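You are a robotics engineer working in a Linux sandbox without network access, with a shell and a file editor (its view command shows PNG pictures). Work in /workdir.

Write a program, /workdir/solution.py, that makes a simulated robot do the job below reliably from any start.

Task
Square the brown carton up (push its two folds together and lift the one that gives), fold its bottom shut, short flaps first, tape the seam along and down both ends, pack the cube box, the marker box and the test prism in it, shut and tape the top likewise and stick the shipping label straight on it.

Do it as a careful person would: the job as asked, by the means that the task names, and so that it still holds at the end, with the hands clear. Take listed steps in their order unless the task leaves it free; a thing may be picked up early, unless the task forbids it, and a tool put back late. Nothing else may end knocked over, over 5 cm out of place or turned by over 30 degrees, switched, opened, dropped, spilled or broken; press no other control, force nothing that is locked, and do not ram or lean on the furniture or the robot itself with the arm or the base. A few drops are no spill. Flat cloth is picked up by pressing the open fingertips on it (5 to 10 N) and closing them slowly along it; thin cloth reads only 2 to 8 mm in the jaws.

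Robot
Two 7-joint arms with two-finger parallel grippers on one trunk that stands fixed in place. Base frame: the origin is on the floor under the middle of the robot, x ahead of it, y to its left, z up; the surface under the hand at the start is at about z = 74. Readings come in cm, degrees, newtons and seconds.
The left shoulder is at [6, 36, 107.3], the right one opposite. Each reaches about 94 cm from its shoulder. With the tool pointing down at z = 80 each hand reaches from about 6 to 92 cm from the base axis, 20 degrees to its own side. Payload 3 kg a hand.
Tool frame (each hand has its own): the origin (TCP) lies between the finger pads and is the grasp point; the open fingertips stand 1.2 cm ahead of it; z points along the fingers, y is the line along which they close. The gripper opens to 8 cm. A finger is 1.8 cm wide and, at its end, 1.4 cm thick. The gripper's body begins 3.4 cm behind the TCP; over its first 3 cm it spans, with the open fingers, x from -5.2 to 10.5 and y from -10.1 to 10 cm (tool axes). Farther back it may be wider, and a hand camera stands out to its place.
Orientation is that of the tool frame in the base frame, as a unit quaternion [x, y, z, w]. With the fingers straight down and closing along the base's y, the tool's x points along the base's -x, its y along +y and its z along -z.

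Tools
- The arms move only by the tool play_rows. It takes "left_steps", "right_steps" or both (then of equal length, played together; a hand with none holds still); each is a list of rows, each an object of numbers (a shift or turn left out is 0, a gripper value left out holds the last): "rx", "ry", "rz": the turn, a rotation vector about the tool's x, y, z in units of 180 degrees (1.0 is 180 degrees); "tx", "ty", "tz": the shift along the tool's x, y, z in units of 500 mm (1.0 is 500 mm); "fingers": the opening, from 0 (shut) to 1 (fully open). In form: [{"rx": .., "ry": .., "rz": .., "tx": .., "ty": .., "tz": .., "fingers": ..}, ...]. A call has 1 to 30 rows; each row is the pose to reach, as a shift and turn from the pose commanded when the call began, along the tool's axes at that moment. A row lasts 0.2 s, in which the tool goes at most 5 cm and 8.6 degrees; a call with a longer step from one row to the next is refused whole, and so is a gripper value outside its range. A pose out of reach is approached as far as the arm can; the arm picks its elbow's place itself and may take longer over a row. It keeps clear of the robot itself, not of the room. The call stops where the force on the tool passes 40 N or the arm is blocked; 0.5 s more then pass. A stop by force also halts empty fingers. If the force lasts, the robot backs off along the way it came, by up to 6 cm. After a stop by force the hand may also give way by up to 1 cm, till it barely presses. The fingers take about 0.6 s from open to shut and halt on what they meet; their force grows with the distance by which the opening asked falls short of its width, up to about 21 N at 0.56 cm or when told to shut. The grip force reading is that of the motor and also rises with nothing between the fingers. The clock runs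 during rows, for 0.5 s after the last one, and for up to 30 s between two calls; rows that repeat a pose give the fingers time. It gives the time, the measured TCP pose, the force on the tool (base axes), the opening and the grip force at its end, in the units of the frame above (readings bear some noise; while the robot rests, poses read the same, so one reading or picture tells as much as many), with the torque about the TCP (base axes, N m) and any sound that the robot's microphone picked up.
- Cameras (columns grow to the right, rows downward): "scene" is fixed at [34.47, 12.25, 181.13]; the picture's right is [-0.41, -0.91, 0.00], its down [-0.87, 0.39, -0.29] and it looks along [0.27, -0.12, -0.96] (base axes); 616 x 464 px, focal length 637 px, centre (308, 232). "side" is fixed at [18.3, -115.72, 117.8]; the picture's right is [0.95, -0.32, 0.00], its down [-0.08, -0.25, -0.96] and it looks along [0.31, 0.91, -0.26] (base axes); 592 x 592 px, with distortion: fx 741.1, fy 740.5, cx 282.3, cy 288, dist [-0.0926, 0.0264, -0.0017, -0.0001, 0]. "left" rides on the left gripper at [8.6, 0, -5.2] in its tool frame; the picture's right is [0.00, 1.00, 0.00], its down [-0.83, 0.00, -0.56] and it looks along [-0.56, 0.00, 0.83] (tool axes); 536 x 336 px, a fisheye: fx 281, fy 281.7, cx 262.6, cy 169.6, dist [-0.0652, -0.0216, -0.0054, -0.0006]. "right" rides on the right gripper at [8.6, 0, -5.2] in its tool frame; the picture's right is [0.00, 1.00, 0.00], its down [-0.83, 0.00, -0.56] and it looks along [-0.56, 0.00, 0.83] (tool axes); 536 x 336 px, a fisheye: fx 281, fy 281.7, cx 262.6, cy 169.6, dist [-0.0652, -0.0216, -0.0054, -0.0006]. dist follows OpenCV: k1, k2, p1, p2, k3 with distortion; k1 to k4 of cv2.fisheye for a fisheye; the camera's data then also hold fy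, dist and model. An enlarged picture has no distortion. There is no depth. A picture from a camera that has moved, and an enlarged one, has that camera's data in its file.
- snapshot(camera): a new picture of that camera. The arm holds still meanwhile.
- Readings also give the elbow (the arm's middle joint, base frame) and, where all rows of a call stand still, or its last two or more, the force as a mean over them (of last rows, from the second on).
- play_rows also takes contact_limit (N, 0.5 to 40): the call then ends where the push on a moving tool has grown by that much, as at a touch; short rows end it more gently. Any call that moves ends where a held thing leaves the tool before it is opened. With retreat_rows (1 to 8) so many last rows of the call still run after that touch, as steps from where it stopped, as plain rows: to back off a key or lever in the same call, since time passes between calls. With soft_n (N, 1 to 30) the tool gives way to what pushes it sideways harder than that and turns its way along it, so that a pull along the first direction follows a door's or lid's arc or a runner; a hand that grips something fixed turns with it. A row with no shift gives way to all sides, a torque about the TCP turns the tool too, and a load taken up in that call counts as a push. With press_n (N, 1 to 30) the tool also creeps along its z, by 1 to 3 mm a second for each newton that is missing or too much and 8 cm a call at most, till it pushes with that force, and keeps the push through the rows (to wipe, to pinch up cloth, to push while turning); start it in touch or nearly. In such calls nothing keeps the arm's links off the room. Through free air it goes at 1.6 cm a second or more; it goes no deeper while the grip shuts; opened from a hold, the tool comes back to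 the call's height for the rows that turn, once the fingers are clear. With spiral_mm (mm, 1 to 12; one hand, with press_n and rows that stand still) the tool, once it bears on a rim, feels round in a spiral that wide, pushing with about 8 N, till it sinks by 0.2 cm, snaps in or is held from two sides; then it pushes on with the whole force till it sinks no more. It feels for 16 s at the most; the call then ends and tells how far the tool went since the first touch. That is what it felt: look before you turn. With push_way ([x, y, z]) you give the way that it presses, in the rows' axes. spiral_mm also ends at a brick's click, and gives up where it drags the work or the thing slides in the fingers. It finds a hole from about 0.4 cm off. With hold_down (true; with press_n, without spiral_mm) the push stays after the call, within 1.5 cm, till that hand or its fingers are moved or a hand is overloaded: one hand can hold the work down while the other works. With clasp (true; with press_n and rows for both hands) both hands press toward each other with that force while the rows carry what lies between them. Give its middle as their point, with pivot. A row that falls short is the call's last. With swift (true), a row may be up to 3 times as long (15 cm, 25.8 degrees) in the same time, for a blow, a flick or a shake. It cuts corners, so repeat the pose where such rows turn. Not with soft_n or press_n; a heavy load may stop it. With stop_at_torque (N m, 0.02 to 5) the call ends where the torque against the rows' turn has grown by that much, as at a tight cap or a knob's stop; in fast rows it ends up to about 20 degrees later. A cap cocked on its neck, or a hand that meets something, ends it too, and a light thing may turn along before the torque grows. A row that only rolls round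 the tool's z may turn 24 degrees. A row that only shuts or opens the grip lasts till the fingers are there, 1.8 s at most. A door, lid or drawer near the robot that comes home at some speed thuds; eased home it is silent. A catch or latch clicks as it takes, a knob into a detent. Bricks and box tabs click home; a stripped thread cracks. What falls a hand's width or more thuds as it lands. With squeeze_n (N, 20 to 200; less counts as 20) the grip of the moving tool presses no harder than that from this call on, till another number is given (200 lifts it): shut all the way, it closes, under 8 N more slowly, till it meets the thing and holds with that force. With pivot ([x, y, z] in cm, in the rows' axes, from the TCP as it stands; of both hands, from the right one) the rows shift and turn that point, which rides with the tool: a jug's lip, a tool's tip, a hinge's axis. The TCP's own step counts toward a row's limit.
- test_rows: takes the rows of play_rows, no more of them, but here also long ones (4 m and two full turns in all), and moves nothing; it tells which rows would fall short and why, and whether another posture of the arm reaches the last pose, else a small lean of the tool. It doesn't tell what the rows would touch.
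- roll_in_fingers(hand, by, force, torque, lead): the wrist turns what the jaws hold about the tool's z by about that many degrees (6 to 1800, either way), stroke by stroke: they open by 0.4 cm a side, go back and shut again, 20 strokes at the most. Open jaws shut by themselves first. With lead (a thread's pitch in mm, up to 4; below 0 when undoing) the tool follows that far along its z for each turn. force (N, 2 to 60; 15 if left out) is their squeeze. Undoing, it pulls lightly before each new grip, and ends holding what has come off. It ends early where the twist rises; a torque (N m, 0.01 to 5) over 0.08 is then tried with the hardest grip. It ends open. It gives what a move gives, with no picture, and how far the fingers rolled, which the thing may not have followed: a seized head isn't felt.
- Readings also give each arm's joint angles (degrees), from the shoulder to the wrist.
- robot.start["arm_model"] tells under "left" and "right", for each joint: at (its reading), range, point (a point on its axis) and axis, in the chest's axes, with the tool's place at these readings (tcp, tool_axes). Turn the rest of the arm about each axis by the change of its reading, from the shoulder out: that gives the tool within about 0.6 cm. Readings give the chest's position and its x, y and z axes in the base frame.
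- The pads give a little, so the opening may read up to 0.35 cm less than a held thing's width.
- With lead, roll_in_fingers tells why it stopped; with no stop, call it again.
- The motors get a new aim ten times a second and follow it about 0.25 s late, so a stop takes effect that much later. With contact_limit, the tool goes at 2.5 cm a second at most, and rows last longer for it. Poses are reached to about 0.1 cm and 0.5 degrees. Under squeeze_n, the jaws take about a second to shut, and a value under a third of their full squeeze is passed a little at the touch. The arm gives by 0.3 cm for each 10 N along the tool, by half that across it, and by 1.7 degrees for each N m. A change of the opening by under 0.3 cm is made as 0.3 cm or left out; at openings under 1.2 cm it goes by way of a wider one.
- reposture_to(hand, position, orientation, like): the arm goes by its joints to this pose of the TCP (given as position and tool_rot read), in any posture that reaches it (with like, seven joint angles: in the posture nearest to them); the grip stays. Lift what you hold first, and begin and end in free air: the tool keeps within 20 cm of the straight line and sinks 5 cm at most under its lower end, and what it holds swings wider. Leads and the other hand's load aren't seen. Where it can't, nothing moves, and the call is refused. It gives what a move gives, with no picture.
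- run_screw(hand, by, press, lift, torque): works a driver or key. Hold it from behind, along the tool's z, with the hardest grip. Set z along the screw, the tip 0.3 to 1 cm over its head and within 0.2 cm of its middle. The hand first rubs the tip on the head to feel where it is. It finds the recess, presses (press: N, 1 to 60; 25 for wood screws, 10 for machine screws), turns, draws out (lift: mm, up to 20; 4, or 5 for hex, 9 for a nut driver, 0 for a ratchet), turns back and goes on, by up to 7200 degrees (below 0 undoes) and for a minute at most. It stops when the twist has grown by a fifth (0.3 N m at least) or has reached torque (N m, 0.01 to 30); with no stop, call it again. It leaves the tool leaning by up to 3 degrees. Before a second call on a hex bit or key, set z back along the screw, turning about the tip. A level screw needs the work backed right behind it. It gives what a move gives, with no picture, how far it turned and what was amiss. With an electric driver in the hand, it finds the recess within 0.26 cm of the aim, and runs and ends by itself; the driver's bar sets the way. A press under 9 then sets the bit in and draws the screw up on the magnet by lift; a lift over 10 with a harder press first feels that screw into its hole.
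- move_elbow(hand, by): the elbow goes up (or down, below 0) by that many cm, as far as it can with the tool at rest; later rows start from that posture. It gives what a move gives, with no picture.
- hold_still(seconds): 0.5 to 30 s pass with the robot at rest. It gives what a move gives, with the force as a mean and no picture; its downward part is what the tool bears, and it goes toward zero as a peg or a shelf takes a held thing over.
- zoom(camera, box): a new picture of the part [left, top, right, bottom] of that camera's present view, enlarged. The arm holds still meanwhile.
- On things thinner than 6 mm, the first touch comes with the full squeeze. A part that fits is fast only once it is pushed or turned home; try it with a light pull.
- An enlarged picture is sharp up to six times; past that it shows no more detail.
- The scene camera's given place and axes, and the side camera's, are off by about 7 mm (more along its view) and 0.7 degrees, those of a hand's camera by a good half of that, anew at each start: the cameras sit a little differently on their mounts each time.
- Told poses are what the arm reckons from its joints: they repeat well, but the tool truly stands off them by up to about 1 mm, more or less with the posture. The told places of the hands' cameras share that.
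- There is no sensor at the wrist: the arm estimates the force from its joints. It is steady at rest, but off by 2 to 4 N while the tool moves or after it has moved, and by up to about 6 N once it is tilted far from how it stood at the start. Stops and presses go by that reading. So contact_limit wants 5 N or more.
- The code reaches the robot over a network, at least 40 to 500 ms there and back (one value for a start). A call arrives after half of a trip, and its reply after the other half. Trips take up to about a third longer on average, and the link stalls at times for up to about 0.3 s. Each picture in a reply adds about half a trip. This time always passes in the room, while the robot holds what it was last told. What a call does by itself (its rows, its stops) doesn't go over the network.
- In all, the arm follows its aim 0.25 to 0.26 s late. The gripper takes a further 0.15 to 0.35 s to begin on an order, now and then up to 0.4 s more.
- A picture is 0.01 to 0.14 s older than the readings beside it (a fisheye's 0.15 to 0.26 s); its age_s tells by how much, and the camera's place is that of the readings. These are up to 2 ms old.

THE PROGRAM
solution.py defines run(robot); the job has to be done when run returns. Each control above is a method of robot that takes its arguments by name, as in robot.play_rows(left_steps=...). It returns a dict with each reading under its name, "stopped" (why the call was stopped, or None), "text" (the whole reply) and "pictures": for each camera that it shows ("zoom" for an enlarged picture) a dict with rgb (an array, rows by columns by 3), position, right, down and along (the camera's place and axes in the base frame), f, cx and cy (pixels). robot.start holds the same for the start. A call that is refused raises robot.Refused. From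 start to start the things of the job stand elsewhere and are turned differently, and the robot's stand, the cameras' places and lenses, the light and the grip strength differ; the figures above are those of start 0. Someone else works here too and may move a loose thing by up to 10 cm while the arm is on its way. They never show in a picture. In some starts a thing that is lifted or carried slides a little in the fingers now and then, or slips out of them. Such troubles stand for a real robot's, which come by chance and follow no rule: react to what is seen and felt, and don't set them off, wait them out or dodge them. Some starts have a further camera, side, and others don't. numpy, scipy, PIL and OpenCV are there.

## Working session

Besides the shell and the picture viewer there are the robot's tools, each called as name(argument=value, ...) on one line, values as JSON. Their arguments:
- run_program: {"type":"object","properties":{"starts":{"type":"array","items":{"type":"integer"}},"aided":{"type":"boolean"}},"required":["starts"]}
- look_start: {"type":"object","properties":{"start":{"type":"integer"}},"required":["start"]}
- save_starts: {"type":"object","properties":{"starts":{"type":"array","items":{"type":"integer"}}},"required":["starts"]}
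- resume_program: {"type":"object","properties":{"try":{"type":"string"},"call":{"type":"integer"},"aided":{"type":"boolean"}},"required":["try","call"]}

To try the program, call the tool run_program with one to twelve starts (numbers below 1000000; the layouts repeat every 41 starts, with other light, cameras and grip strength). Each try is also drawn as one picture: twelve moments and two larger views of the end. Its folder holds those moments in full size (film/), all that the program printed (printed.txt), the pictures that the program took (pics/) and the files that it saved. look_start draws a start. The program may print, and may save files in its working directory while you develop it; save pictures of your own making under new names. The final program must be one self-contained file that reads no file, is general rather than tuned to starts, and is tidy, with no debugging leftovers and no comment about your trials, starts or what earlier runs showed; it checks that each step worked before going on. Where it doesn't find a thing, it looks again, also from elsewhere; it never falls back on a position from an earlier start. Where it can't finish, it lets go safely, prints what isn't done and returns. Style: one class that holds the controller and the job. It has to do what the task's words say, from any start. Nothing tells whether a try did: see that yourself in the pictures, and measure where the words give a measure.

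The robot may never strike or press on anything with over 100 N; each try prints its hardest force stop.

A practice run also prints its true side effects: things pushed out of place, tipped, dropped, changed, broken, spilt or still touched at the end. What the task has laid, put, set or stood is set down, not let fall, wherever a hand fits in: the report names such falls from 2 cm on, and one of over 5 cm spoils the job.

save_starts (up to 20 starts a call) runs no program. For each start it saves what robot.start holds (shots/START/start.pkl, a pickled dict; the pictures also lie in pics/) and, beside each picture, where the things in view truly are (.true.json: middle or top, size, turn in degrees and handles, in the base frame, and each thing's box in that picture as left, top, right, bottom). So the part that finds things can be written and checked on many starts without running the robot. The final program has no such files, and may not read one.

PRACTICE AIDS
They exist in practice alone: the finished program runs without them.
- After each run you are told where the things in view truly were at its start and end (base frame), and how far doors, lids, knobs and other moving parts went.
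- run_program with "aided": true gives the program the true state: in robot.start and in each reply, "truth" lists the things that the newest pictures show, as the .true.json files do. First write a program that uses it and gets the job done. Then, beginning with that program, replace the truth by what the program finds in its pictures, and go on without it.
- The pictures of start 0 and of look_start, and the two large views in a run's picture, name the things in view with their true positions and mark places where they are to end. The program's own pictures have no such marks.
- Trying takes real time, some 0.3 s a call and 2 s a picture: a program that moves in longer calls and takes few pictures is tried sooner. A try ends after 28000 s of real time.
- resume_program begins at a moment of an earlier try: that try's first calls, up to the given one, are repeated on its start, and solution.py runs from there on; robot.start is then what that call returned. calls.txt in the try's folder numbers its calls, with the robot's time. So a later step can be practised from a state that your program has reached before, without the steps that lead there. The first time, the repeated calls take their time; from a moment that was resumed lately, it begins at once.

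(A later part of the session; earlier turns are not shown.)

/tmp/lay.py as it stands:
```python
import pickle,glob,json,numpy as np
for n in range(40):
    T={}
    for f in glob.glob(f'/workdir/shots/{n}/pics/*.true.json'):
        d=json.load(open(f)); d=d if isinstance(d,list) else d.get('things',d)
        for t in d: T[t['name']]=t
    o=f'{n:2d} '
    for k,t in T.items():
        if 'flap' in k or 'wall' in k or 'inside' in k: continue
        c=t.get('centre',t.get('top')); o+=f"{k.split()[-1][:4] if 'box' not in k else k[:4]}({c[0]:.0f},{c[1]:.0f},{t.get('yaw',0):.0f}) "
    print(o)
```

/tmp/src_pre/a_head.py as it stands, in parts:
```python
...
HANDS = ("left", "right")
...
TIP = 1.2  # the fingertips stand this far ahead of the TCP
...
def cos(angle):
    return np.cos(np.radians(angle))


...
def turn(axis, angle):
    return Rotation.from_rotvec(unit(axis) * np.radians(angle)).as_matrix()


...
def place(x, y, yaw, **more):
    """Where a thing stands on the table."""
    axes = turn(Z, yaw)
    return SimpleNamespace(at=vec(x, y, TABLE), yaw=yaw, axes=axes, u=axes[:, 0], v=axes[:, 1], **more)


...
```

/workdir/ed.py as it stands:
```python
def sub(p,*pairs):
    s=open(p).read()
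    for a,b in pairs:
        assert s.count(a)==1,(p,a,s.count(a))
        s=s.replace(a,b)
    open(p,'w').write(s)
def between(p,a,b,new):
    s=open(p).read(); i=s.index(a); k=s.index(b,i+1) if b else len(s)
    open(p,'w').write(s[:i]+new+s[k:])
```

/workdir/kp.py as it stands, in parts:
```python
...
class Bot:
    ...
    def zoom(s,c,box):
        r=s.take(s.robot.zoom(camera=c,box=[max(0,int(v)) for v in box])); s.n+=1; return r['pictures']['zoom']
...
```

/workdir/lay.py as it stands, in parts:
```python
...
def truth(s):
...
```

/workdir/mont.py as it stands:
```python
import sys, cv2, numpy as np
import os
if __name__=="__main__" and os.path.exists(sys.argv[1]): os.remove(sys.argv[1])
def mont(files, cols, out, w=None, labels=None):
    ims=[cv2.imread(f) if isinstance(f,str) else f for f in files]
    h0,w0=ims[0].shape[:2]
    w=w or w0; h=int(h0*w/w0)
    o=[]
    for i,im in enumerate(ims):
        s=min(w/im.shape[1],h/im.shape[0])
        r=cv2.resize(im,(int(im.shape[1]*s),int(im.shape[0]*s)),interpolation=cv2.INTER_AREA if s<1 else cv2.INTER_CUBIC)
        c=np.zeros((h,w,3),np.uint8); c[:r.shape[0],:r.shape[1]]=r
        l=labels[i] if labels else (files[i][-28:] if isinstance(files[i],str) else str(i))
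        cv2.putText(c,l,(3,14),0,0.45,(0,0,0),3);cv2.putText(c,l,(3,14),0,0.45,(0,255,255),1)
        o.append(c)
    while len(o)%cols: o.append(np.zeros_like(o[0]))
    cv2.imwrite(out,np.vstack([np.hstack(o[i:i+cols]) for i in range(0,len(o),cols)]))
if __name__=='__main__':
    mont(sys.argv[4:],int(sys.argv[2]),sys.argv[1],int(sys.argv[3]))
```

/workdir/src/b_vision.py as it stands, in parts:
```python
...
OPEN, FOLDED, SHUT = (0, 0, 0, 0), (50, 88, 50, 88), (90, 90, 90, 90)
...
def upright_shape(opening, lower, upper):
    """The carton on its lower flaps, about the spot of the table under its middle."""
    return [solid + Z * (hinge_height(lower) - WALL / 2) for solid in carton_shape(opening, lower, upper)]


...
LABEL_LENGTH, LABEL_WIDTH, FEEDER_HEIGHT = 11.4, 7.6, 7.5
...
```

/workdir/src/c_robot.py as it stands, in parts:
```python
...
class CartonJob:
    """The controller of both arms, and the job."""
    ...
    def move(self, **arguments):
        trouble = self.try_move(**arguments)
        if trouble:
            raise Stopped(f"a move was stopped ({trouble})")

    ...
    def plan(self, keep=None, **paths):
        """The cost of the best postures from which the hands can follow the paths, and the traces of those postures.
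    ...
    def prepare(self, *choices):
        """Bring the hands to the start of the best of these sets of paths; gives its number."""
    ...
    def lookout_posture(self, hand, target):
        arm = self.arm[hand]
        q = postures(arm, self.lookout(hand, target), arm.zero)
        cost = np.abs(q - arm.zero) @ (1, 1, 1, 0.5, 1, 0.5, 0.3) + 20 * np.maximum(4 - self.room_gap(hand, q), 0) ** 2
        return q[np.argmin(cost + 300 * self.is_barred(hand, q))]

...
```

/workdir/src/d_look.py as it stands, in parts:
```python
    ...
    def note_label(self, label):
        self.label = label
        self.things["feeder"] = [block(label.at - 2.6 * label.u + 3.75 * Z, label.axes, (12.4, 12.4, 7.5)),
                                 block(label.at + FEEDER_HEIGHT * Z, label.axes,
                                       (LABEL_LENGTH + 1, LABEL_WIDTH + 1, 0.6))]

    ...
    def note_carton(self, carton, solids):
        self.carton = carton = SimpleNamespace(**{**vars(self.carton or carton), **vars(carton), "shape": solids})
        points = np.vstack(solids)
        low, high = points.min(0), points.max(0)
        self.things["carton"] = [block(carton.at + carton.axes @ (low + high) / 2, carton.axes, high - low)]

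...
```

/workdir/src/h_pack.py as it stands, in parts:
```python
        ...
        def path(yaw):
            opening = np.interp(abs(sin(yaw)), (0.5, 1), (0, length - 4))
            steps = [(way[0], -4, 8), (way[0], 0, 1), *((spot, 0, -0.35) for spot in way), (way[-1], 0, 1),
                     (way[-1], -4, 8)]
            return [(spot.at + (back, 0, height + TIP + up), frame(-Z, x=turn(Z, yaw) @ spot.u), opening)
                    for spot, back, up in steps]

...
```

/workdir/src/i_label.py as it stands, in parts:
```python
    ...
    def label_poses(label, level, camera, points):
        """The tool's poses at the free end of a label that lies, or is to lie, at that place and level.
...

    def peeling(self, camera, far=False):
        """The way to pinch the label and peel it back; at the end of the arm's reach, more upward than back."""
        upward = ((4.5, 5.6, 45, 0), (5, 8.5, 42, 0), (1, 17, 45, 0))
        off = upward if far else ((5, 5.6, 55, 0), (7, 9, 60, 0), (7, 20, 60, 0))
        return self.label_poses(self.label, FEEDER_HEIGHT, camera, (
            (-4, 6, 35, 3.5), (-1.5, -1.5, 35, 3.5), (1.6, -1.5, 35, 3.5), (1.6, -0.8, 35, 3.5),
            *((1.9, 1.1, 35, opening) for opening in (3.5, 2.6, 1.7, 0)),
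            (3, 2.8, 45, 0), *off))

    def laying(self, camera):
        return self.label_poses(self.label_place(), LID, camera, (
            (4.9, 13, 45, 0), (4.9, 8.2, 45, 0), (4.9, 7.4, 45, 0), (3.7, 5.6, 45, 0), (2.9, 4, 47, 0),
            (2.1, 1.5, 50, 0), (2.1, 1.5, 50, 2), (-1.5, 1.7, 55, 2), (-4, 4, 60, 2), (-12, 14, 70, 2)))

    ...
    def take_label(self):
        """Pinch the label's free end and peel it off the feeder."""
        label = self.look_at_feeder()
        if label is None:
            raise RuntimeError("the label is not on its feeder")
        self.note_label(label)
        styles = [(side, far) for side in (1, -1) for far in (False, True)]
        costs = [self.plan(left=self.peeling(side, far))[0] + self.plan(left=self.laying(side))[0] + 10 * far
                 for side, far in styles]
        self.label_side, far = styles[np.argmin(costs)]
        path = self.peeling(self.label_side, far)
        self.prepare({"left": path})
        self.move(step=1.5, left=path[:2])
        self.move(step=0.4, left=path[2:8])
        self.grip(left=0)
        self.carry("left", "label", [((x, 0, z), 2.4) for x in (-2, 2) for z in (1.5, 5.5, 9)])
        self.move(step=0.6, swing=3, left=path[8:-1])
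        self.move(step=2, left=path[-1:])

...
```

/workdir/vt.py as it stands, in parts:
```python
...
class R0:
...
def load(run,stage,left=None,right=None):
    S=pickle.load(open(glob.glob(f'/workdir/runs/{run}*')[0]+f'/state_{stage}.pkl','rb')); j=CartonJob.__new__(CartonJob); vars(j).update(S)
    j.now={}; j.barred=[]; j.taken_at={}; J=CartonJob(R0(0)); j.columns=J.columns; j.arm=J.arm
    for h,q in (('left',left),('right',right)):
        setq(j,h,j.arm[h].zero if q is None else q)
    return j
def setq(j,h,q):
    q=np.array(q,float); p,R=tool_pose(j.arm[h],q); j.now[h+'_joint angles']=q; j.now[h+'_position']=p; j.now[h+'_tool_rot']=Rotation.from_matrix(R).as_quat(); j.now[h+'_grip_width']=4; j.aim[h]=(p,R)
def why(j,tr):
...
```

```bash
cd /workdir && cat vt.py | head -30; python - <<'E'
import json,glob
for f in sorted(glob.glob('shots/40/pics/*.true.json')):
    d=json.load(open(f))
    for t in (d if isinstance(d,list) else d['things']): print(f.split('/')[-1][4:9],t['name'],t.get('centre'),t.get('yaw'),t.get('handles'))
import lay
T=json.load(open('tab.json'))
for n in range(40):
    l=lay.truth(n)['shipping label']; print(n,[round(x) for x in l['centre'][:2]],round(l['yaw']),[round(x) for x in T[str(n)][:3]],end=' | ')
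E
sed -n 200,400p src/d_look.py
```

```text
"""offline harness for survey pictures"""
import pickle,glob,time,numpy as np,cv2
from mont import mont
np.set_printoptions(precision=2,suppress=True,linewidth=170)
src=''.join(open(f).read() for f in sorted(glob.glob('/workdir/src/*.py')))
exec(compile(src,'job','exec'),globals())
class R0:
    def __init__(s,n): s.start=pickle.load(open(f'/workdir/shots/{n%41 if n%41<40 else 0}/start.pkl','rb'))
def survey(n):
    d=pickle.load(open(f'/workdir/runs/038_start{n}/survey.pkl','rb')); j=CartonJob(R0(n)); V=[]
    for h,p,T,r in d: j.now=r; V.append(j.develop(h,p))
    return j,V,d[-1][2]
def show(view,solids=None,mask=None):
    im=view.rgb[:,:,::-1].copy(); im[view.hidden>.5]//=2
    if mask is not None: cv2.drawContours(im,cv2.findContours(np.uint8(mask),cv2.RETR_LIST,cv2.CHAIN_APPROX_NONE)[0],-1,(255,0,255),1)
    if solids is not None:
        for p in outline(view,solids)[1]: cv2.circle(im,np.int32(p+.5).tolist(),0,(0,255,0),-1)
    return im
def load(run,stage,left=None,right=None):
    S=pickle.load(open(glob.glob(f'/workdir/runs/{run}*')[0]+f'/state_{stage}.pkl','rb')); j=CartonJob.__new__(CartonJob); vars(j).update(S)
    j.now={}; j.barred=[]; j.taken_at={}; J=CartonJob(R0(0)); j.columns=J.columns; j.arm=J.arm
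    for h,q in (('left',left),('right',right)):
        setq(j,h,j.arm[h].zero if q is None else q)
    return j
def setq(j,h,q):
    q=np.array(q,float); p,R=tool_pose(j.arm[h],q); j.now[h+'_joint angles']=q; j.now[h+'_position']=p; j.now[h+'_tool_rot']=Rotation.from_matrix(R).as_quat(); j.now[h+'_grip_width']=4; j.aim[h]=(p,R)
def why(j,tr):
    o=''
    for h,t in tr.items():
        arm=j.arm[h]; m=np.minimum(t-arm.limits[:,0],arm.limits[:,1]-t); g=j.room_gap(h,t,LINK_BALLS)
left. brown carton [55.0, 7.3, 74.2] -74.0 None
left. cube box [43.2, 25.7, 75.5] -100.0 None
left. brown carton inside None -74.0 None
left. marker box [44.1, 44.8, 75.7] 163.0 None
left. test prism [53.4, 26.2, 75.8] -44.0 None
left. shipping label [60.2, 40.5, 81.5] -80.0 None
left. brown carton back wall [59.5, -8.1, 75.1] None None
left. brown carton back bottom flap [50.7, -10.6, 75.1] None [[48.6, -15.0, 75.1]]
left. brown carton left wall [54.2, 10.2, 74.8] None None
left. brown carton right wall [60.4, -11.0, 74.5] None None
left. brown carton front bottom flap [46.3, 4.7, 74.2] None [[42.2, 7.2, 74.2]]
left. brown carton left bottom flap [45.8, 7.7, 74.8] None [[43.4, 4.4, 74.9]]
left. brown carton back top flap [68.3, -5.5, 75.1] None [[71.4, -4.6, 75.1]]
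left. brown carton right bottom flap [52.0, -13.4, 74.5] None [[48.1, -11.9, 74.4]]
left. brown carton front top flap [63.8, 9.8, 74.2] None [[66.9, 10.7, 74.2]]
left. brown carton left top flap [62.6, 12.6, 74.8] None [[65.7, 13.5, 74.8]]
right brown carton [55.0, 7.3, 74.2] -74.0 None
right cube box [43.2, 25.7, 75.5] -100.0 None
right brown carton inside None -74.0 None
right marker box [44.1, 44.8, 75.7] 163.0 None
right test prism [53.4, 26.2, 75.8] -44.0 None
right shipping label [60.2, 40.5, 81.5] -80.0 None
right brown carton back wall [59.5, -8.1, 75.1] None None
right brown carton back bottom flap [50.7, -10.6, 75.1] None [[48.6, -15.0, 75.1]]
right brown carton left wall [54.2, 10.2, 74.8] None None
right brown carton right wall [60.4, -11.0, 74.5] None None
right brown carton front bottom flap [46.3, 4.7, 74.2] None [[42.2, 7.2, 74.2]]
right brown carton left bottom flap [45.8, 7.7, 74.8] None [[43.4, 4.4, 74.9]]
right brown carton back top flap [68.3, -5.5, 75.1] None [[71.4, -4.6, 75.1]]
right brown carton right bottom flap [52.0, -13.4, 74.5] None [[48.1, -11.9, 74.4]]
right brown carton front top flap [63.8, 9.8, 74.2] None [[66.9, 10.7, 74.2]]
right brown carton left top flap [62.6, 12.6, 74.8] None [[65.7, 13.5, 74.8]]
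scene brown carton [55.0, 7.3, 74.2] -74.0 None
scene cube box [43.2, 25.7, 75.5] -100.0 None
scene brown carton inside None -74.0 None
scene marker box [44.1, 44.8, 75.7] 163.0 None
scene test prism [53.4, 26.2, 75.8] -44.0 None
scene shipping label [60.2, 40.5, 81.5] -80.0 None
scene brown carton back wall [59.5, -8.1, 75.1] None None
scene brown carton back bottom flap [50.7, -10.6, 75.1] None [[48.6, -15.0, 75.1]]
scene brown carton left wall [54.2, 10.2, 74.8] None None
scene brown carton right wall [60.4, -11.0, 74.5] None None
scene brown carton front bottom flap [46.3, 4.7, 74.2] None [[42.2, 7.2, 74.2]]
scene brown carton left bottom flap [45.8, 7.7, 74.8] None [[43.4, 4.4, 74.9]]
scene brown carton back top flap [68.3, -5.5, 75.1] None [[71.4, -4.6, 75.1]]
scene brown carton right bottom flap [52.0, -13.4, 74.5] None [[48.1, -11.9, 74.4]]
scene brown carton front top flap [63.8, 9.8, 74.2] None [[66.9, 10.7, 74.2]]
scene brown carton left top flap [62.6, 12.6, 74.8] None [[65.7, 13.5, 74.8]]
side. brown carton [55.0, 7.3, 74.2] -74.0 None
side. cube box [43.2, 25.7, 75.5] -100.0 None
side. brown carton inside None -74.0 None
side. marker box [44.1, 44.8, 75.7] 163.0 None
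side. test prism [53.4, 26.2, 75.8] -44.0 None
side. shipping label [60.2, 40.5, 81.5] -80.0 None
side. brown carton back wall [59.5, -8.1, 75.1] None None
side. brown carton back bottom flap [50.7, -10.6, 75.1] None [[48.6, -15.0, 75.1]]
side. brown carton left wall [54.2, 10.2, 74.8] None None
side. brown carton right wall [60.4, -11.0, 74.5] None None
side. brown carton front bottom flap [46.3, 4.7, 74.2] None [[42.2, 7.2, 74.2]]
side. brown carton left bottom flap [45.8, 7.7, 74.8] None [[43.4, 4.4, 74.9]]
side. brown carton back top flap [68.3, -5.5, 75.1] None [[71.4, -4.6, 75.1]]
side. brown carton right bottom flap [52.0, -13.4, 74.5] None [[48.1, -11.9, 74.4]]
side. brown carton front top flap [63.8, 9.8, 74.2] None [[66.9, 10.7, 74.2]]
side. brown carton left top flap [62.6, 12.6, 74.8] None [[65.7, 13.5, 74.8]]
0 [72, 24] -61 [39, 52, -71] | 1 [76, 30] -108 [52, 47, -75] | 2 [58, 20] -90 [31, 47, -77] | 3 [78, 23] -125 [44, 52, -72] | 4 [72, 24] -97 [39, 47, -77] | 5 [65, 10] -70 [39, 47, -77] | 6 [79, 27] -127 [49, 47, -76] | 7 [85, 23] -109 [49, 47, -78] | 8 [76, 18] -78 [38, 47, -77] | 9 [71, 19] -126 [40, 52, -71] | 10 [78, 20] -90 [44, 47, -77] | 11 [63, 27] -89 [41, 47, -76] | 12 [83, 30] -90 [48, 56, -67] | 13 [76, 28] -100 [44, 47, -75] | 14 [88, 24] -65 [49, 52, -71] | 15 [68, 20] -90 [39, 47, -77] | 16 [72, 22] -104 [39, 52, -71] | 17 [88, 27] -94 [49, 57, -66] | 18 [68, 20] -90 [39, 47, -74] | 19 [69, 40] -88 [39, 57, -67] | 20 [73, 25] -90 [39, 51, -73] | 21 [73, 30] -90 [39, 57, -65] | 22 [90, 13] -51 [44, 47, -77] | 23 [76, 16] -118 [39, 47, -76] | 24 [68, 20] -90 [38, 47, -77] | 25 [85, 22] -83 [49, 51, -72] | 26 [73, 19] -108 [46, 52, -70] | 27 [78, 27] -85 [44, 47, -77] | 28 [71, 22] -74 [39, 47, -77] | 29 [78, 20] -90 [43, 47, -77] | 30 [81,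 20] -116 [44, 47, -76] | 31 [73, 30] -90 [39, 57, -65] | 32 [83, 20] -90 [50, 47, -75] | 33 [66, 20] -91 [39, 47, -77] | 34 [62, 17] -114 [32, 47, -75] | 35 [83, 31] -83 [45, 57, -65] | 36 [78, 30] -90 [37, 57, -66] | 37 [73, 28] -103 [40, 52, -72] | 38 [80, 25] -114 [43, 52, -74] | 39 [62, 14] -65 [36, 47, -77] |                 parts = [close_up(each, (handle + hub) / 2, 16) for each in views]
                values, agree = fit(parts, [colour_mask(part, "red") for part in parts],
                                    lambda values, _: standing_at(GUN_RED, *values),
                                    (*handle[:2], heading(hub - handle) - 12), (5, 5, 20),
                                    (2, 2, 1.2, 1.2, 0.7, 0.7, 0.5))
                if agree > (near.score if near else 0.4):
                    near = place(*values, score=agree)
        return near

    def find_handle(self, views):
        """The middle of the gun's handle and the way from it to the nose, however the gun has fallen; or None."""
        def axes_of(values):
            return turn(Z, values[3]) @ turn(Y, values[4])

        def model(values, _=None):
            return [cuboid((-6.3, -1.2, -1.2), (6.3, 1.2, 1.2)) @ axes_of(values).T + values[:3]]

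        def red_round(point):
            return sum(colour_mask(close_up(view, point, 5, 30), "red").sum() for view in views)

        best, best_score = None, 0.4
        for top in map(overhead, views):
            for blob in blobs(colour_mask(top, "red") * (top.hidden < 0.5), 100)[:2]:
                column, row = np.linalg.eigh(np.cov(blob.T))[1][:, 1]
                for level in (2.5, 7, 13, 21):
                    seed = on_level(top, blob.mean(0), TABLE + level)
                    parts = [close_up(view, seed, 13, 130) for view in views]
                    masks = [colour_mask(part, "red") for part in parts]
                    values, agree = fit(parts, masks, model, (*seed, heading((row, column)), 0), (5, 5, 3, 20, 20),
                                        (1.3,) * 6 + (0.9, 0.9, 0.7, 0.7))
                    drawn = [outline(part, model(values))[0] * (1 - part.hidden) for part in parts]
                    score = agree * sum((d * mask).sum() / (d.sum() + 100) for d, mask in zip(drawn, masks))
                    if score > best_score and values[2] > TABLE:
                        best, best_score = values, score
        if best is None:
            return None
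        along = axes_of(best)[:, 0]
        return best[:3], max((along, -along), key=lambda way: red_round(best[:3] + 13 * way))

    def find_flat_carton(self, views):
        """The flat carton, about the middle of its lower long wall; its x points to the fold that lifts."""
        flat = self.search(views, "carton", lying_shape(2), ("brown",), 1000, range(-180, 0, 10))
        if flat is None:
            return None
        dark = []
        for along in (5, 11):
            slit = flat.at + Z + np.array([[flat.u * (along + d) + flat.v * v for d in np.linspace(-1, 1, 11)]
                                           for v in (-11, -9, -7, 7, 9, 11)])
            dark.append(sum(np.ptp(sample(view.tones[2], project(view, slit)), axis=1).sum()
                            * (sample(view.hidden, project(view, slit), 1.0).max() < 0.5) for view in views))
        return flat if dark[0] > dark[1] else place(*(flat.at + 16 * flat.u)[:2], flat.yaw + 180)

    def note_leaflet(self, leaflet):
        self.leaflet = leaflet
        middle = leaflet.at + leaflet.axes @ (LEAFLET[0] + 3 * LEAFLET[1][:, 0])
        self.things["leaflet"] = [block(middle, leaflet.axes @ LEAFLET[1], (6, 42, 30.6))]

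    def note_label(self, label):
        self.label = label
        self.things["feeder"] = [block(label.at - 2.6 * label.u + 3.75 * Z, label.axes, (12.4, 12.4, 7.5)),
                                 block(label.at + FEEDER_HEIGHT * Z, label.axes,
                                       (LABEL_LENGTH + 1, LABEL_WIDTH + 1, 0.6))]

    def note_item(self, name, item):
        self.items[name] = item
        self.things[name] = [block(item.at + Z * ITEMS[name][2] / 2, item.axes, ITEMS[name][:3])]

    def note_gun(self, gun):
        self.gun = gun
        self.things["tape gun"] = gun_boxes(gun)

    def note_carton(self, carton, solids):
        self.carton = carton = SimpleNamespace(**{**vars(self.carton or carton), **vars(carton), "shape": solids})
        points = np.vstack(solids)
        low, high = points.min(0), points.max(0)
        self.things["carton"] = [block(carton.at + carton.axes @ (low + high) / 2, carton.axes, high - low)]

    def lookout_views(self, target=None, radius=None):
        """Pictures from both lookouts: of the whole table, or of the ball of that radius round the target."""
        self.go_to_lookouts()
        self.wait(0.5)
        return [self.picture(hand, target, radius) for hand in HANDS]

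    def views_from_above(self, hand, positions):
        """Pictures taken looking down and ahead, from those of the positions that the arm can reach."""
        views = []
        for position in positions:
            poses = [{hand: [(position, frame(leaning(X, lean), x=-X))]} for lean in (5, -15)]
            if min(self.plan(**pose)[0] for pose in poses) < 30:
                self.prepare(*poses)
                self.grip(**{hand: 8})
                views.append(self.picture(hand))
        return views

    def calibrate(self, views, flat):
        """Find how each camera sits off its told place, from views of the flat carton at several turns of the hand."""
        parts = [self.without_others(close_up(view, flat.at + 8 * flat.u, 28, 360), "carton") for view in views]

        def model(values, view):
            true = self.corrected(view, values[4:10] if view.hand == "left" else values[10:])
            return [(solid - true.position) @ true.axes @ view.axes.T + view.position
                    for solid in standing_at(lying_shape(values[3]), *values[:3])]

        spread = [3, 3, 5, 1] + [0.5, 0.5, 0.5, 0.5, 0.5, 0.5] * 2
        values, agree = fit(parts, [colour_mask(part, "brown") for part in parts], model,
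                            [*flat.at[:2], flat.yaw, 2] + [0] * 12, spread, (1.5, 1.5, 0.9, 0.9, 0.6, 0.6, 0.5))
        if agree < 0.7:
            return False
        self.camera["left"].error, self.camera["right"].error = values[4:10], values[10:]
        return True

    def fit_carton(self, views, shape, extras, spread, wide):
        """Fit a shape, from each first guess at its further values; near its last place, or anywhere if `wide`."""
        guess, middle = self.carton, np.vstack(shape(extras[0])).mean(0)
        seeds = [(*guess.at[:2], guess.yaw)]
        for view in views if wide else ():
            top = self.without_others(overhead(view), "carton")
            for blob in blobs(colour_mask(top, "brown") * (top.hidden < 0.5), 2500)[:1]:
                spot = on_level(top, blob.mean(0), TABLE + middle[2])
                seeds += [(*(spot - turn(Z, guess.yaw + by) @ middle)[:2], guess.yaw + by)
                          for by in (-40, -20, 0, 20, 40)]

        def fitted(start, size):
            centre = vec(*start[:2], TABLE) + turn(Z, start[2]) @ middle
            parts = [self.without_others(close_up(view, centre, 27, size), "carton") for view in views]
            return fit(parts, [colour_mask(part, "brown") for part in parts],
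                       lambda values, _: standing_at(shape(values[3:]), *values[:3]), start, [8, 8, 25, *spread])

        start = [*seeds[0], *extras[0]]
        if len(seeds) * len(extras) > 1:
            start = max((fitted([*seed, *extra], 150) for seed in seeds for extra in extras),
                        key=lambda found: found[1])[0]
        values, agree = fitted(start, 400)
        return place(*values[:3], opening=values[3], flaps=values[4:], score=agree)

    def look_at_carton(self, shape, extras, spread):
        """Find the carton from both lookouts and note it."""
        middle = self.carton.at + self.carton.axes @ np.vstack(shape(extras[0])).mean(0)
        carton = self.fit_carton(self.lookout_views(middle, 21), shape, extras, spread, wide=False)
        if carton.score < 0.75:
            again = self.fit_carton(self.lookout_views(), shape, extras, spread, wide=True)
            carton = max(carton, again, key=lambda found: found.score)
        if carton.score < 0.63:
            raise Unseen("the carton is not as it should be")
        self.note_carton(carton, shape([carton.opening, *carton.flaps]))
        return carton

    def look_at_lying(self, *openings, far=OPEN):
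        return self.look_at_carton(lambda values: lying_shape(values[0], far), [[angle] for angle in openings], [30])

    def look_at_upright(self, lower, *uppers):
        return self.look_at_carton(lambda values: upright_shape(values[0], lower, values[1:]),
                                   [[90, *upper] for upper in uppers], [8] + [10] * 4)

    @staticmethod
    def seen(look, *arguments, **named):
        try:
            return look(*arguments, **named)
        except Unseen:
            return None

    def survey(self):
        """Find the table and all that lies on it."""
        def views_from(x, left_y, right_y, lean):
            axes = frame(leaning(X, lean), x=-X)
            self.move(rest=4, left=[(vec(x, left_y, 116), axes)], right=[(vec(x, right_y, 116), axes)])
            return [self.picture(hand) for hand in HANDS]

        views = views_from(39, 20, -30, 10) + views_from(53, 26, -20, 0)
        self.find_table(views)
        self.station = place(max(55, self.near_edge + 15), -10, STATION_YAW)
        leaflet = self.find_leaflet(views)
        if leaflet:
            self.note_leaflet(leaflet)
        views += self.lookout_views()
        gun = self.find_gun(views)
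        if gun:
            self.note_gun(gun)
        flat = self.find_flat_carton(views)
        if flat and self.calibrate(views, flat):
            views = [self.corrected(view, self.camera[view.hand].error) for view in views]
        gun, flat, label = self.find_gun(views), self.find_flat_carton(views), self.find_label(views)
        for spot in ((46, 8, -45, 10), (62, 22, -35, 5)):
            if not (gun and flat and label):
                views = views_from(*spot)
                gun, flat = gun or self.find_gun(views), flat or self.find_flat_carton(views)
                label = label or self.find_label(views)
        if not (gun and flat and label):
            raise RuntimeError("the carton, the tape gun or the label is not to be seen")
        self.gun_home = gun
        self.note_gun(gun)
        self.note_carton(flat, lying_shape(2))
        self.note_label(label)
        for name in ITEMS:
            item = self.find_item(views, name)
            if item:
                self.note_item(name, item)
```

```bash
cd /workdir && sed -i 's/{n%41 if n%41<40 else 0}/{n%41}/' vt.py && python - <<'E'
import json
T=json.load(open('tab.json')); print(T['19'],T['21']); 
E
sed -n 28,40p vt.py; cat > x9.py <<'E'
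from vt import *
import json
j=CartonJob(R0(40)); j.now=dict(j.now)
V=[]
for k in ('003','004'): pass
import os
print(sorted(os.listdir('runs/082_start40/pics'))[:16])
j.near_edge,j.left_end,j.right_end=36,57,-66
j.station=place(55,-10,-40)
c=place(51.3,-15.1,-73,opening=90,flaps=np.array(SHUT,float)); j.note_carton(c,upright_shape(90,SHUT,SHUT))
j.note_label(place(60.2,40.5,-170))
for h in HANDS: setq(j,h,j.lookout_posture(h,j.station.at))
print(j.arm['left'].limits.T)
for side in (1,-1):
  for far in (False,True):
    c,tr=j.plan(left=j.peeling(side,far)); print(side,far,round(c), why(j,tr))
  print('lay',j.plan(left=j.laying(side))[0])
E
OMP_NUM_THREADS=1 python x9.py
```

```text
[38.99999999999999, 56.66666666666666, -66.66666666666669, 79.26857182793914, 5.833053170432411, -5.8334512319413285] [39.333333333333336, 57.33333333333333, -64.66666666666667, 86.58002011129892, -7.149778908101254, -0.24943962309165352]
    o=''
    for h,t in tr.items():
        arm=j.arm[h]; m=np.minimum(t-arm.limits[:,0],arm.limits[:,1]-t); g=j.room_gap(h,t,LINK_BALLS)
        o+=f"{h[0]}{t[0].round().astype(int).tolist()} margin {m.min():.0f}(j{m.min(0).argmin()+1}) gap {g.min():.1f}@{g.argmin()} sp {np.abs(np.diff(t,axis=0)).max():.0f} | "
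    if len(tr)==2:
        G=ball_gap(arm_balls(j.arm['left'],tr['left']),j.arm['left'].radius,arm_balls(j.arm['right'],tr['right']),j.arm['right'].radius); G[:,LINK_BALLS:,LINK_BALLS:]=G[:,LINK_BALLS-3:,-8:]=G[:,-8:,LINK_BALLS-3:]=99
        i=np.unravel_index(G.argmin(),G.shape); o+=f'mutual {G.min():.1f} at {[int(a) for a in i]} of {len(G)}'
    return o
['000_left.json', '000_left.png', '000_right.json', '000_right.png', '000_scene.json', '000_scene.png', '000_side.json', '000_side.png', '002_left.json', '002_left.png', '003_right.json', '003_right.png', '006_left.json', '006_left.png', '007_right.json', '007_right.png']
[[-164.  -99. -164.    6. -164.  -33. -209.]
 [ 164.   99.  164.  174.  164.  179.  119.]]
1 False 58 l[-69, -93, 109, 160, 154, 48, 31] margin 0(j2) gap 2.8@0 sp 11 | 
1 True 58 l[-69, -93, 109, 160, 154, 48, 31] margin 0(j2) gap 2.8@0 sp 10 | 
lay 2.1726445748918017
-1 False 59 l[111, 93, -71, 159, 154, 48, -149] margin 0(j2) gap 2.8@0 sp 11 | 
-1 True 59 l[111, 93, -71, 159, 154, 48, -149] margin 0(j2) gap 2.8@0 sp 10 | 
lay 2.6172525842631487
```

```bash
cd /workdir && cat > x9.py <<'E'
from vt import *
j=CartonJob(R0(40)); j.now=dict(j.now)
j.near_edge,j.left_end,j.right_end=36,57,-66
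j.station=place(55,-10,-40)
c=place(51.3,-15.1,-73,opening=90,flaps=np.array(SHUT,float)); j.note_carton(c,upright_shape(90,SHUT,SHUT))
for h in HANDS: setq(j,h,j.lookout_posture(h,j.station.at))
def swung(poses,a):
    out=[]
    for p,R,o in poses:
        R2=R@turn(Y,a); out.append((p+TIP*R[:,2]-TIP*R2[:,2],R2,o))
    return out
def peel(dip,side):
    return j.label_poses(j.label,FEEDER_HEIGHT,side,((-4,6,dip,3.5),(-1.5,-1.5,dip,3.5),(1.6,-1.5,dip,3.5),(1.6,-.8,dip,3.5),(1.9,1.1,dip,0),(3,2.8,max(45,dip),0),(5,5.6,55,0),(7,9,60,0),(7,20,60,0)))
for lab in ((60.2,40.5,-170),(56,38,-180),(56,30,-160),(55,20,-200),(57,42,-150)):
    j.note_label(place(*lab)); print(lab)
    for dip in (35,45,55):
        print(' dip',dip,[round(min(j.plan(left=swung(peel(dip,s),a*s))[0] for s in (1,-1))) for a in (-35,-20,0,20,35)])
E
OMP_NUM_THREADS=1 python x9.py
```

```text
(60.2, 40.5, -170)
 dip 35 [1, 3, 58, 7, 2]
 dip 45 [1, 3, 4, 3, 2]
 dip 55 [1, 3, 3, 2, 2]
(56, 38, -180)
 dip 35 [8, 12, 343, 10, 5]
 dip 45 [4, 6, 14, 5, 2]
 dip 55 [2, 5, 6, 5, 2]
(56, 30, -160)
 dip 35 [1, 1, 11, 343, 46]
 dip 45 [1, 1, 6, 14, 11]
 dip 55 [1, 1, 4, 3, 4]
(55, 20, -200)
 dip 35 [3, 7, 296, 6, 2]
 dip 45 [2, 5, 8, 4, 1]
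 dip 55 [2, 5, 4, 3, 1]
(57, 42, -150)
 dip 35 [1, 2, 7, 511, 15]
 dip 45 [1, 2, 3, 12, 5]
 dip 55 [1, 2, 3, 3, 3]
```

```bash
cd /workdir && python - <<'E'
from ed import *
between('src/i_label.py','    def peeling(','    def laying(','''    def peeling(self, camera, dip, off):
        """The way to pinch the label at that dip of the fingers, and to peel it off by those points."""
        wide = 2.87 / cos(dip)
        return self.label_poses(self.label, FEEDER_HEIGHT, camera, (
            (-4, 6, dip, wide), (-1.5, -1.5, dip, wide), (1.6, -1.5, dip, wide), (1.6, -0.8, dip, wide),
            *((1.9, 1.1, dip, opening) for opening in (wide, 2.6, 1.7, 0)),
            (3, 2.8, 45, 0), *off))

''')
between('src/i_label.py','        styles = [(side','        self.prepare({"left": path})\n        self.move(step=1.5, left=path[:2])','''        back, upward = ((5, 5.6, 55, 0), (7, 9, 60, 0), (7, 20, 60, 0)), ((4.5, 5.6, 45, 0), (5, 8.5, 42, 0), (1, 17, 45, 0))
        ways = [(side, self.peeling(side, dip, off), extra)
                for side in (1, -1) for dip, off, extra in ((35, back, 0), (35, upward, 10), (45, back, 10))]
        self.label_side, path, _ = min(
            ways, key=lambda way: self.plan(left=way[1])[0] + self.plan(left=self.laying(way[0]))[0] + way[2])
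''')
sub('src/i_label.py',('''        """Pinch the label's free end and peel it off the feeder."""''','''        """Pinch the label's free end and peel it back: more steeply close to the robot, more upward far from it."""'''),
('''        back, upward = ((5, 5.6, 55, 0), (7, 9, 60, 0), (7, 20, 60, 0)), ((4.5, 5.6, 45, 0), (5, 8.5, 42, 0), (1, 17, 45, 0))
''','''        back = ((5, 5.6, 55, 0), (7, 9, 60, 0), (7, 20, 60, 0))
        upward = ((4.5, 5.6, 45, 0), (5, 8.5, 42, 0), (1, 17, 45, 0))
'''))
E
python lint.py; grep -n "peeling" *.py src/*.py | grep -v solution | cut -c1-120; ls runs/082_start115/pics | tail -24 | grep png | tr '\n' ' '; cat mont.py
```

```text
lint done 2315 lines, longest 120
src/i_label.py:21:    def peeling(self, camera, dip, off):
src/i_label.py:51:        ways = [(side, self.peeling(side, dip, off), extra)
458_right.png 502_zoom.png 503_zoom.png 506_left.png 509_right.png 513_left.png 546_zoom.png 547_zoom.png 549_zoom.png 550_zoom.png 553_right.png 566_right.png import sys, cv2, numpy as np
import os
if __name__=="__main__" and os.path.exists(sys.argv[1]): os.remove(sys.argv[1])
def mont(files, cols, out, w=None, labels=None):
    ims=[cv2.imread(f) if isinstance(f,str) else f for f in files]
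    h0,w0=ims[0].shape[:2]
    w=w or w0; h=int(h0*w/w0)
    o=[]
    for i,im in enumerate(ims):
        s=min(w/im.shape[1],h/im.shape[0])
        r=cv2.resize(im,(int(im.shape[1]*s),int(im.shape[0]*s)),interpolation=cv2.INTER_AREA if s<1 else cv2.INTER_CUBIC)
        c=np.zeros((h,w,3),np.uint8); c[:r.shape[0],:r.shape[1]]=r
        l=labels[i] if labels else (files[i][-28:] if isinstance(files[i],str) else str(i))
        cv2.putText(c,l,(3,14),0,0.45,(0,0,0),3);cv2.putText(c,l,(3,14),0,0.45,(0,255,255),1)
        o.append(c)
    while len(o)%cols: o.append(np.zeros_like(o[0]))
    cv2.imwrite(out,np.vstack([np.hstack(o[i:i+cols]) for i in range(0,len(o),cols)]))
if __name__=='__main__':
    mont(sys.argv[4:],int(sys.argv[2]),sys.argv[1],int(sys.argv[3]))
```

```bash
cd /workdir && python - <<'E'
import glob,cv2,numpy as np,os
ims=[]
for s in (115,116,118,119,120,103,105,107,108,109,111):
    z=sorted(glob.glob(f'runs/082_start{s}/pics/*zoom.png'))[-2:]
    row=[cv2.resize(cv2.imread(f),(320,200)) for f in z]
    im=np.hstack(row); cv2.putText(im,str(s),(5,20),0,.7,(0,255,255),2); ims.append(im)
ims.append(ims[0]*0)
cv2.imwrite('v/a.png',np.vstack([np.hstack(ims[i:i+2]) for i in range(0,12,2)]))
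E
```

```text
(no output)
```

View /workdir/v/a.png

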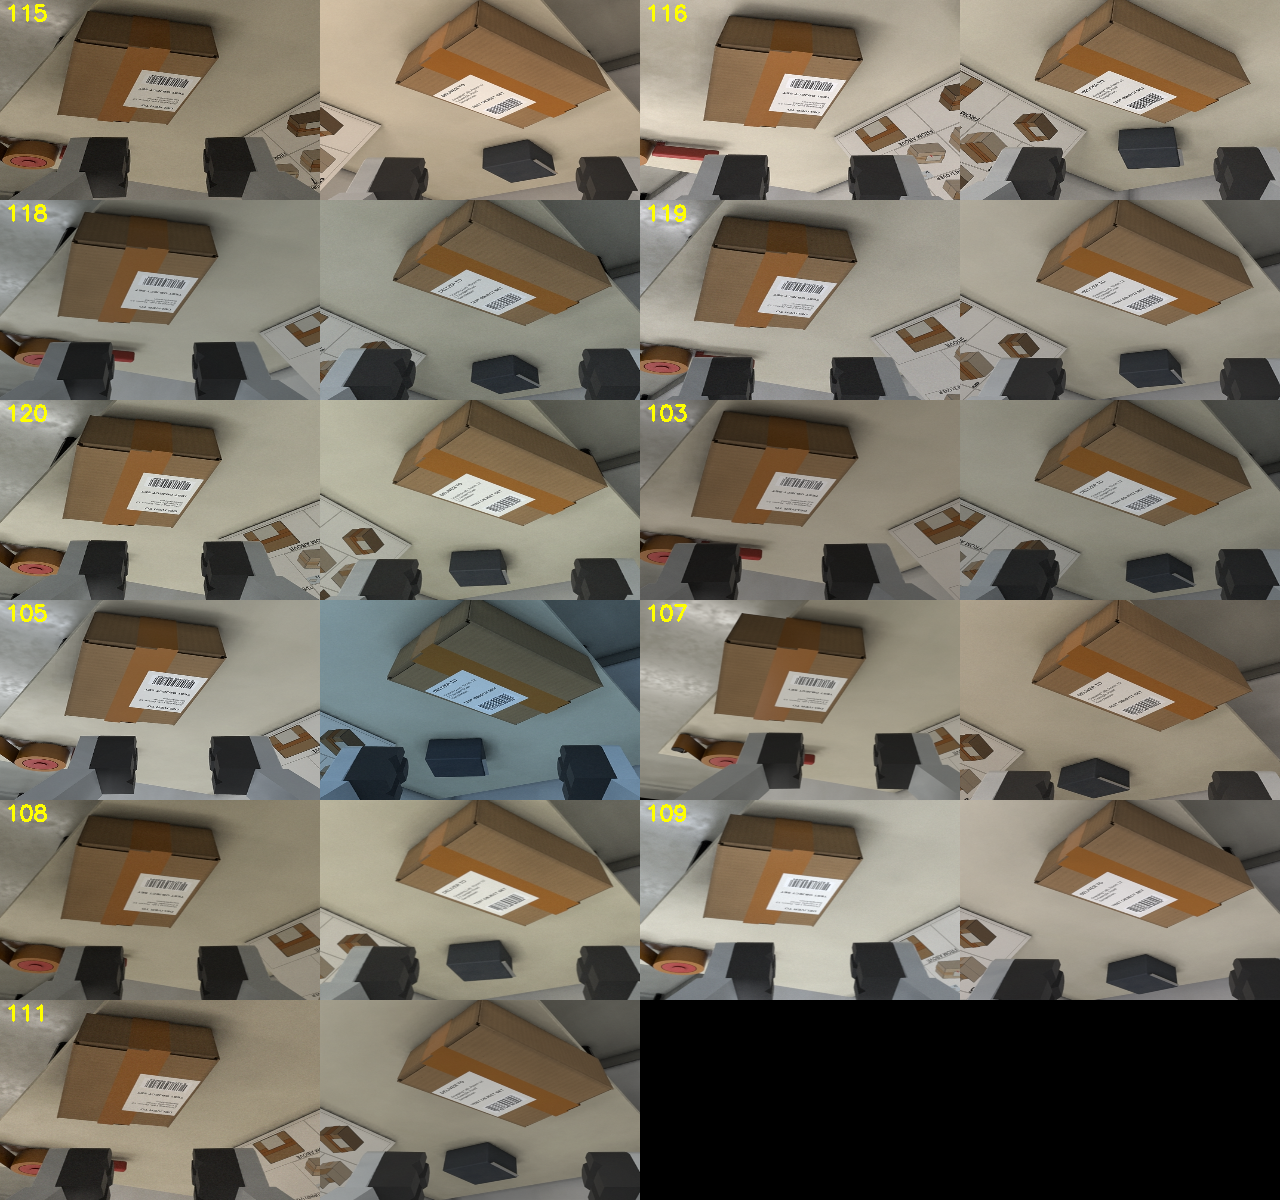

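```bash
cd /workdir && ls runs | grep -E '^0(77|80)' | sed 's/.*start//' | awk '{printf "%d ", $1%41}'; echo; python - <<'E'
import json,numpy as np,pickle
from lay import truth
np.set_printoptions(precision=0,suppress=True,linewidth=200)
T=json.load(open('tab.json')); D={}
for n in range(40):
    e,l,r,lx,ly,lyaw=T[str(n)]; t=truth(n); o=np.array([e,l-47])
    D.setdefault('table',[]).append([e,l,r]); D.setdefault('leaflet',[]).append([lx-e,ly-o[1],lyaw,lx])
    for k in ('brown carton','shipping label','cube box','marker box','test prism','red tape gun'):
        if k in t:
            c=np.array(t[k]['handles'][0][:2] if k=='red tape gun' else t[k]['centre'][:2]); D.setdefault(k,[]).append([*(c-o),t[k]['yaw'],*c])
    s=pickle.load(open(f'shots/{n}/start.pkl','rb')); D.setdefault('chest',[]).append([*np.array(s['chest position'])*10,np.degrees(np.arctan2(s['chest axes'][0][1],s['chest axes'][0][0]))*10])
for k,v in D.items():
    v=np.array(v); print(k,len(v),'min',v.min(0),'p10',np.percentile(v,10,0),'med',np.median(v,0),'p90',np.percentile(v,90,0),'max',v.max(0))
print(np.array(D['brown carton'])[np.argsort(np.array(D['brown carton'])[:,2])][:,:3].T)
print(np.array(D['shipping label'])[np.argsort(np.array(D['shipping label'])[:,0])][:,:3].T)
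E
```

```text
1 11 13 24 32 39 5 6 10 14 15 17 18 19 3 1 5 7 32 9 
table 40 min [ 31.  47. -78.] p10 [ 38.  47. -77.] med [ 40.  47. -75.] p90 [ 49.  57. -66.] max [ 52.  57. -65.]
leaflet 40 min [ 37. -31. -10.  72.] p10 [ 40. -23.  -6.  78.] med [ 45. -17.  -0.  88.] p90 [49. -8.  3. 94.] max [50. -4.  9. 99.]
brown carton 40 min [   8.  -16. -142.   49.  -17.] p10 [  14.  -13. -106.   52.  -12.] med [ 19.  -8. -90.  62.  -7.] p90 [ 24.  -6. -66.  69.   3.] max [32. -2. -4. 73.  3.]
shipping label 40 min [  22.   10. -127.   58.   10.] p10 [  27.   14. -116.   65.   17.] med [ 33.  20. -90.  74.  23.] p90 [ 38.  28. -70.  85.  30.] max [ 46.  31. -51.  90.  40.]
cube box 40 min [  -0.   -1. -179.   32.    2.] p10 [   6.    7. -121.   45.    9.] med [ 10.  17. -12.  54.  20.] p90 [ 24.  33. 114.  69.  38.] max [ 39.  37. 173.  84.  43.]
marker box 40 min [   4.    9. -167.   42.   10.] p10 [   7.   11. -114.   46.   11.] med [20. 16. 18. 62. 19.] p90 [ 29.  32. 166.  72.  37.] max [ 35.  38. 175.  84.  43.]
test prism 40 min [   3.    6. -178.   33.    6.] p10 [   7.   18. -138.   47.   22.] med [12. 29. -4. 56. 31.] p90 [ 21.  35. 138.  65.  38.] max [ 23.  37. 150.  68.  43.]
chest 40 min [  -0.   -0. 1073.    0.] p10 [  -0.   -0. 1073.    0.] med [   0.    0. 1073.    0.] p90 [   0.    0. 1073.    0.] max [   0.    0. 1073.    0.]
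red tape gun 9 min [  9. -57. -21.  46. -53.] p10 [ 10. -56. -19.  48. -52.] med [ 14. -51.   5.  56. -50.] p90 [ 16. -44.  25.  62. -42.] max [ 19. -42.  29.  67. -41.]
[[  28.   29.   18.   20.   22.   19.   21.   20.   23.   14.   19.   24.   19.   20.   24.   18.   19.   15.   18.   19.   19.   19.   22.   20.   21.   16.   18.   32.   27.   13.   12.   24.
    19.    8.   22.   24.   10.   15.   14.   17.]
 [  -8.   -7.   -7.   -9.   -8.  -16.  -13.   -8.   -9.  -10.  -10.  -14.   -8.  -10.   -7.   -7.   -7.   -7.   -6.   -6.   -8.   -4.   -8.  -16.   -7.  -11.   -3.   -7.   -2.   -8.   -9.   -6.
   -11.  -10.  -15.   -6.  -13.   -6.   -6.   -9.]
 [-142. -130. -109. -108. -106. -106. -105. -103. -100.  -97.  -95.  -95.  -94.  -93.  -91.  -90.  -90.  -90.  -90.  -90.  -90.  -89.  -89.  -86.  -84.  -83.  -83.  -81.  -79.  -78.  -77.  -76.
   -72.  -71.  -69.  -67.  -57.  -37.  -16.   -4.]]
[[  22.   23.   26.   27.   27.   27.   27.   29.   29.   30.   30.   30.   31.   31.   32.   32.   33.   33.   33.   33.   33.   34.   34.   34.   34.   34.   34.   35.   35.   35.   36.   37.
    37.   37.   38.   38.   39.   39.   41.   46.]
 [  28.   31.   10.   14.   20.   13.   20.   20.   20.   27.   30.   20.   17.   14.   17.   19.   22.   23.   28.   20.   19.   20.   20.   24.   28.   21.   20.   21.   20.   24.   18.   16.
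    20.   20.   19.   21.   17.   19.   20.   14.]
 [ -89. -108.  -70.  -65.  -91. -108.  -90.  -90.  -90. -127.  -88.  -90. -114. -126. -104.  -61.  -74. -103. -100.  -90. -125.  -90.  -90.  -97.  -85.  -90.  -90.  -90.  -90. -109.  -83. -118.
  -116. -114.  -78.  -83.  -94.  -65.  -90.  -51.]]
```

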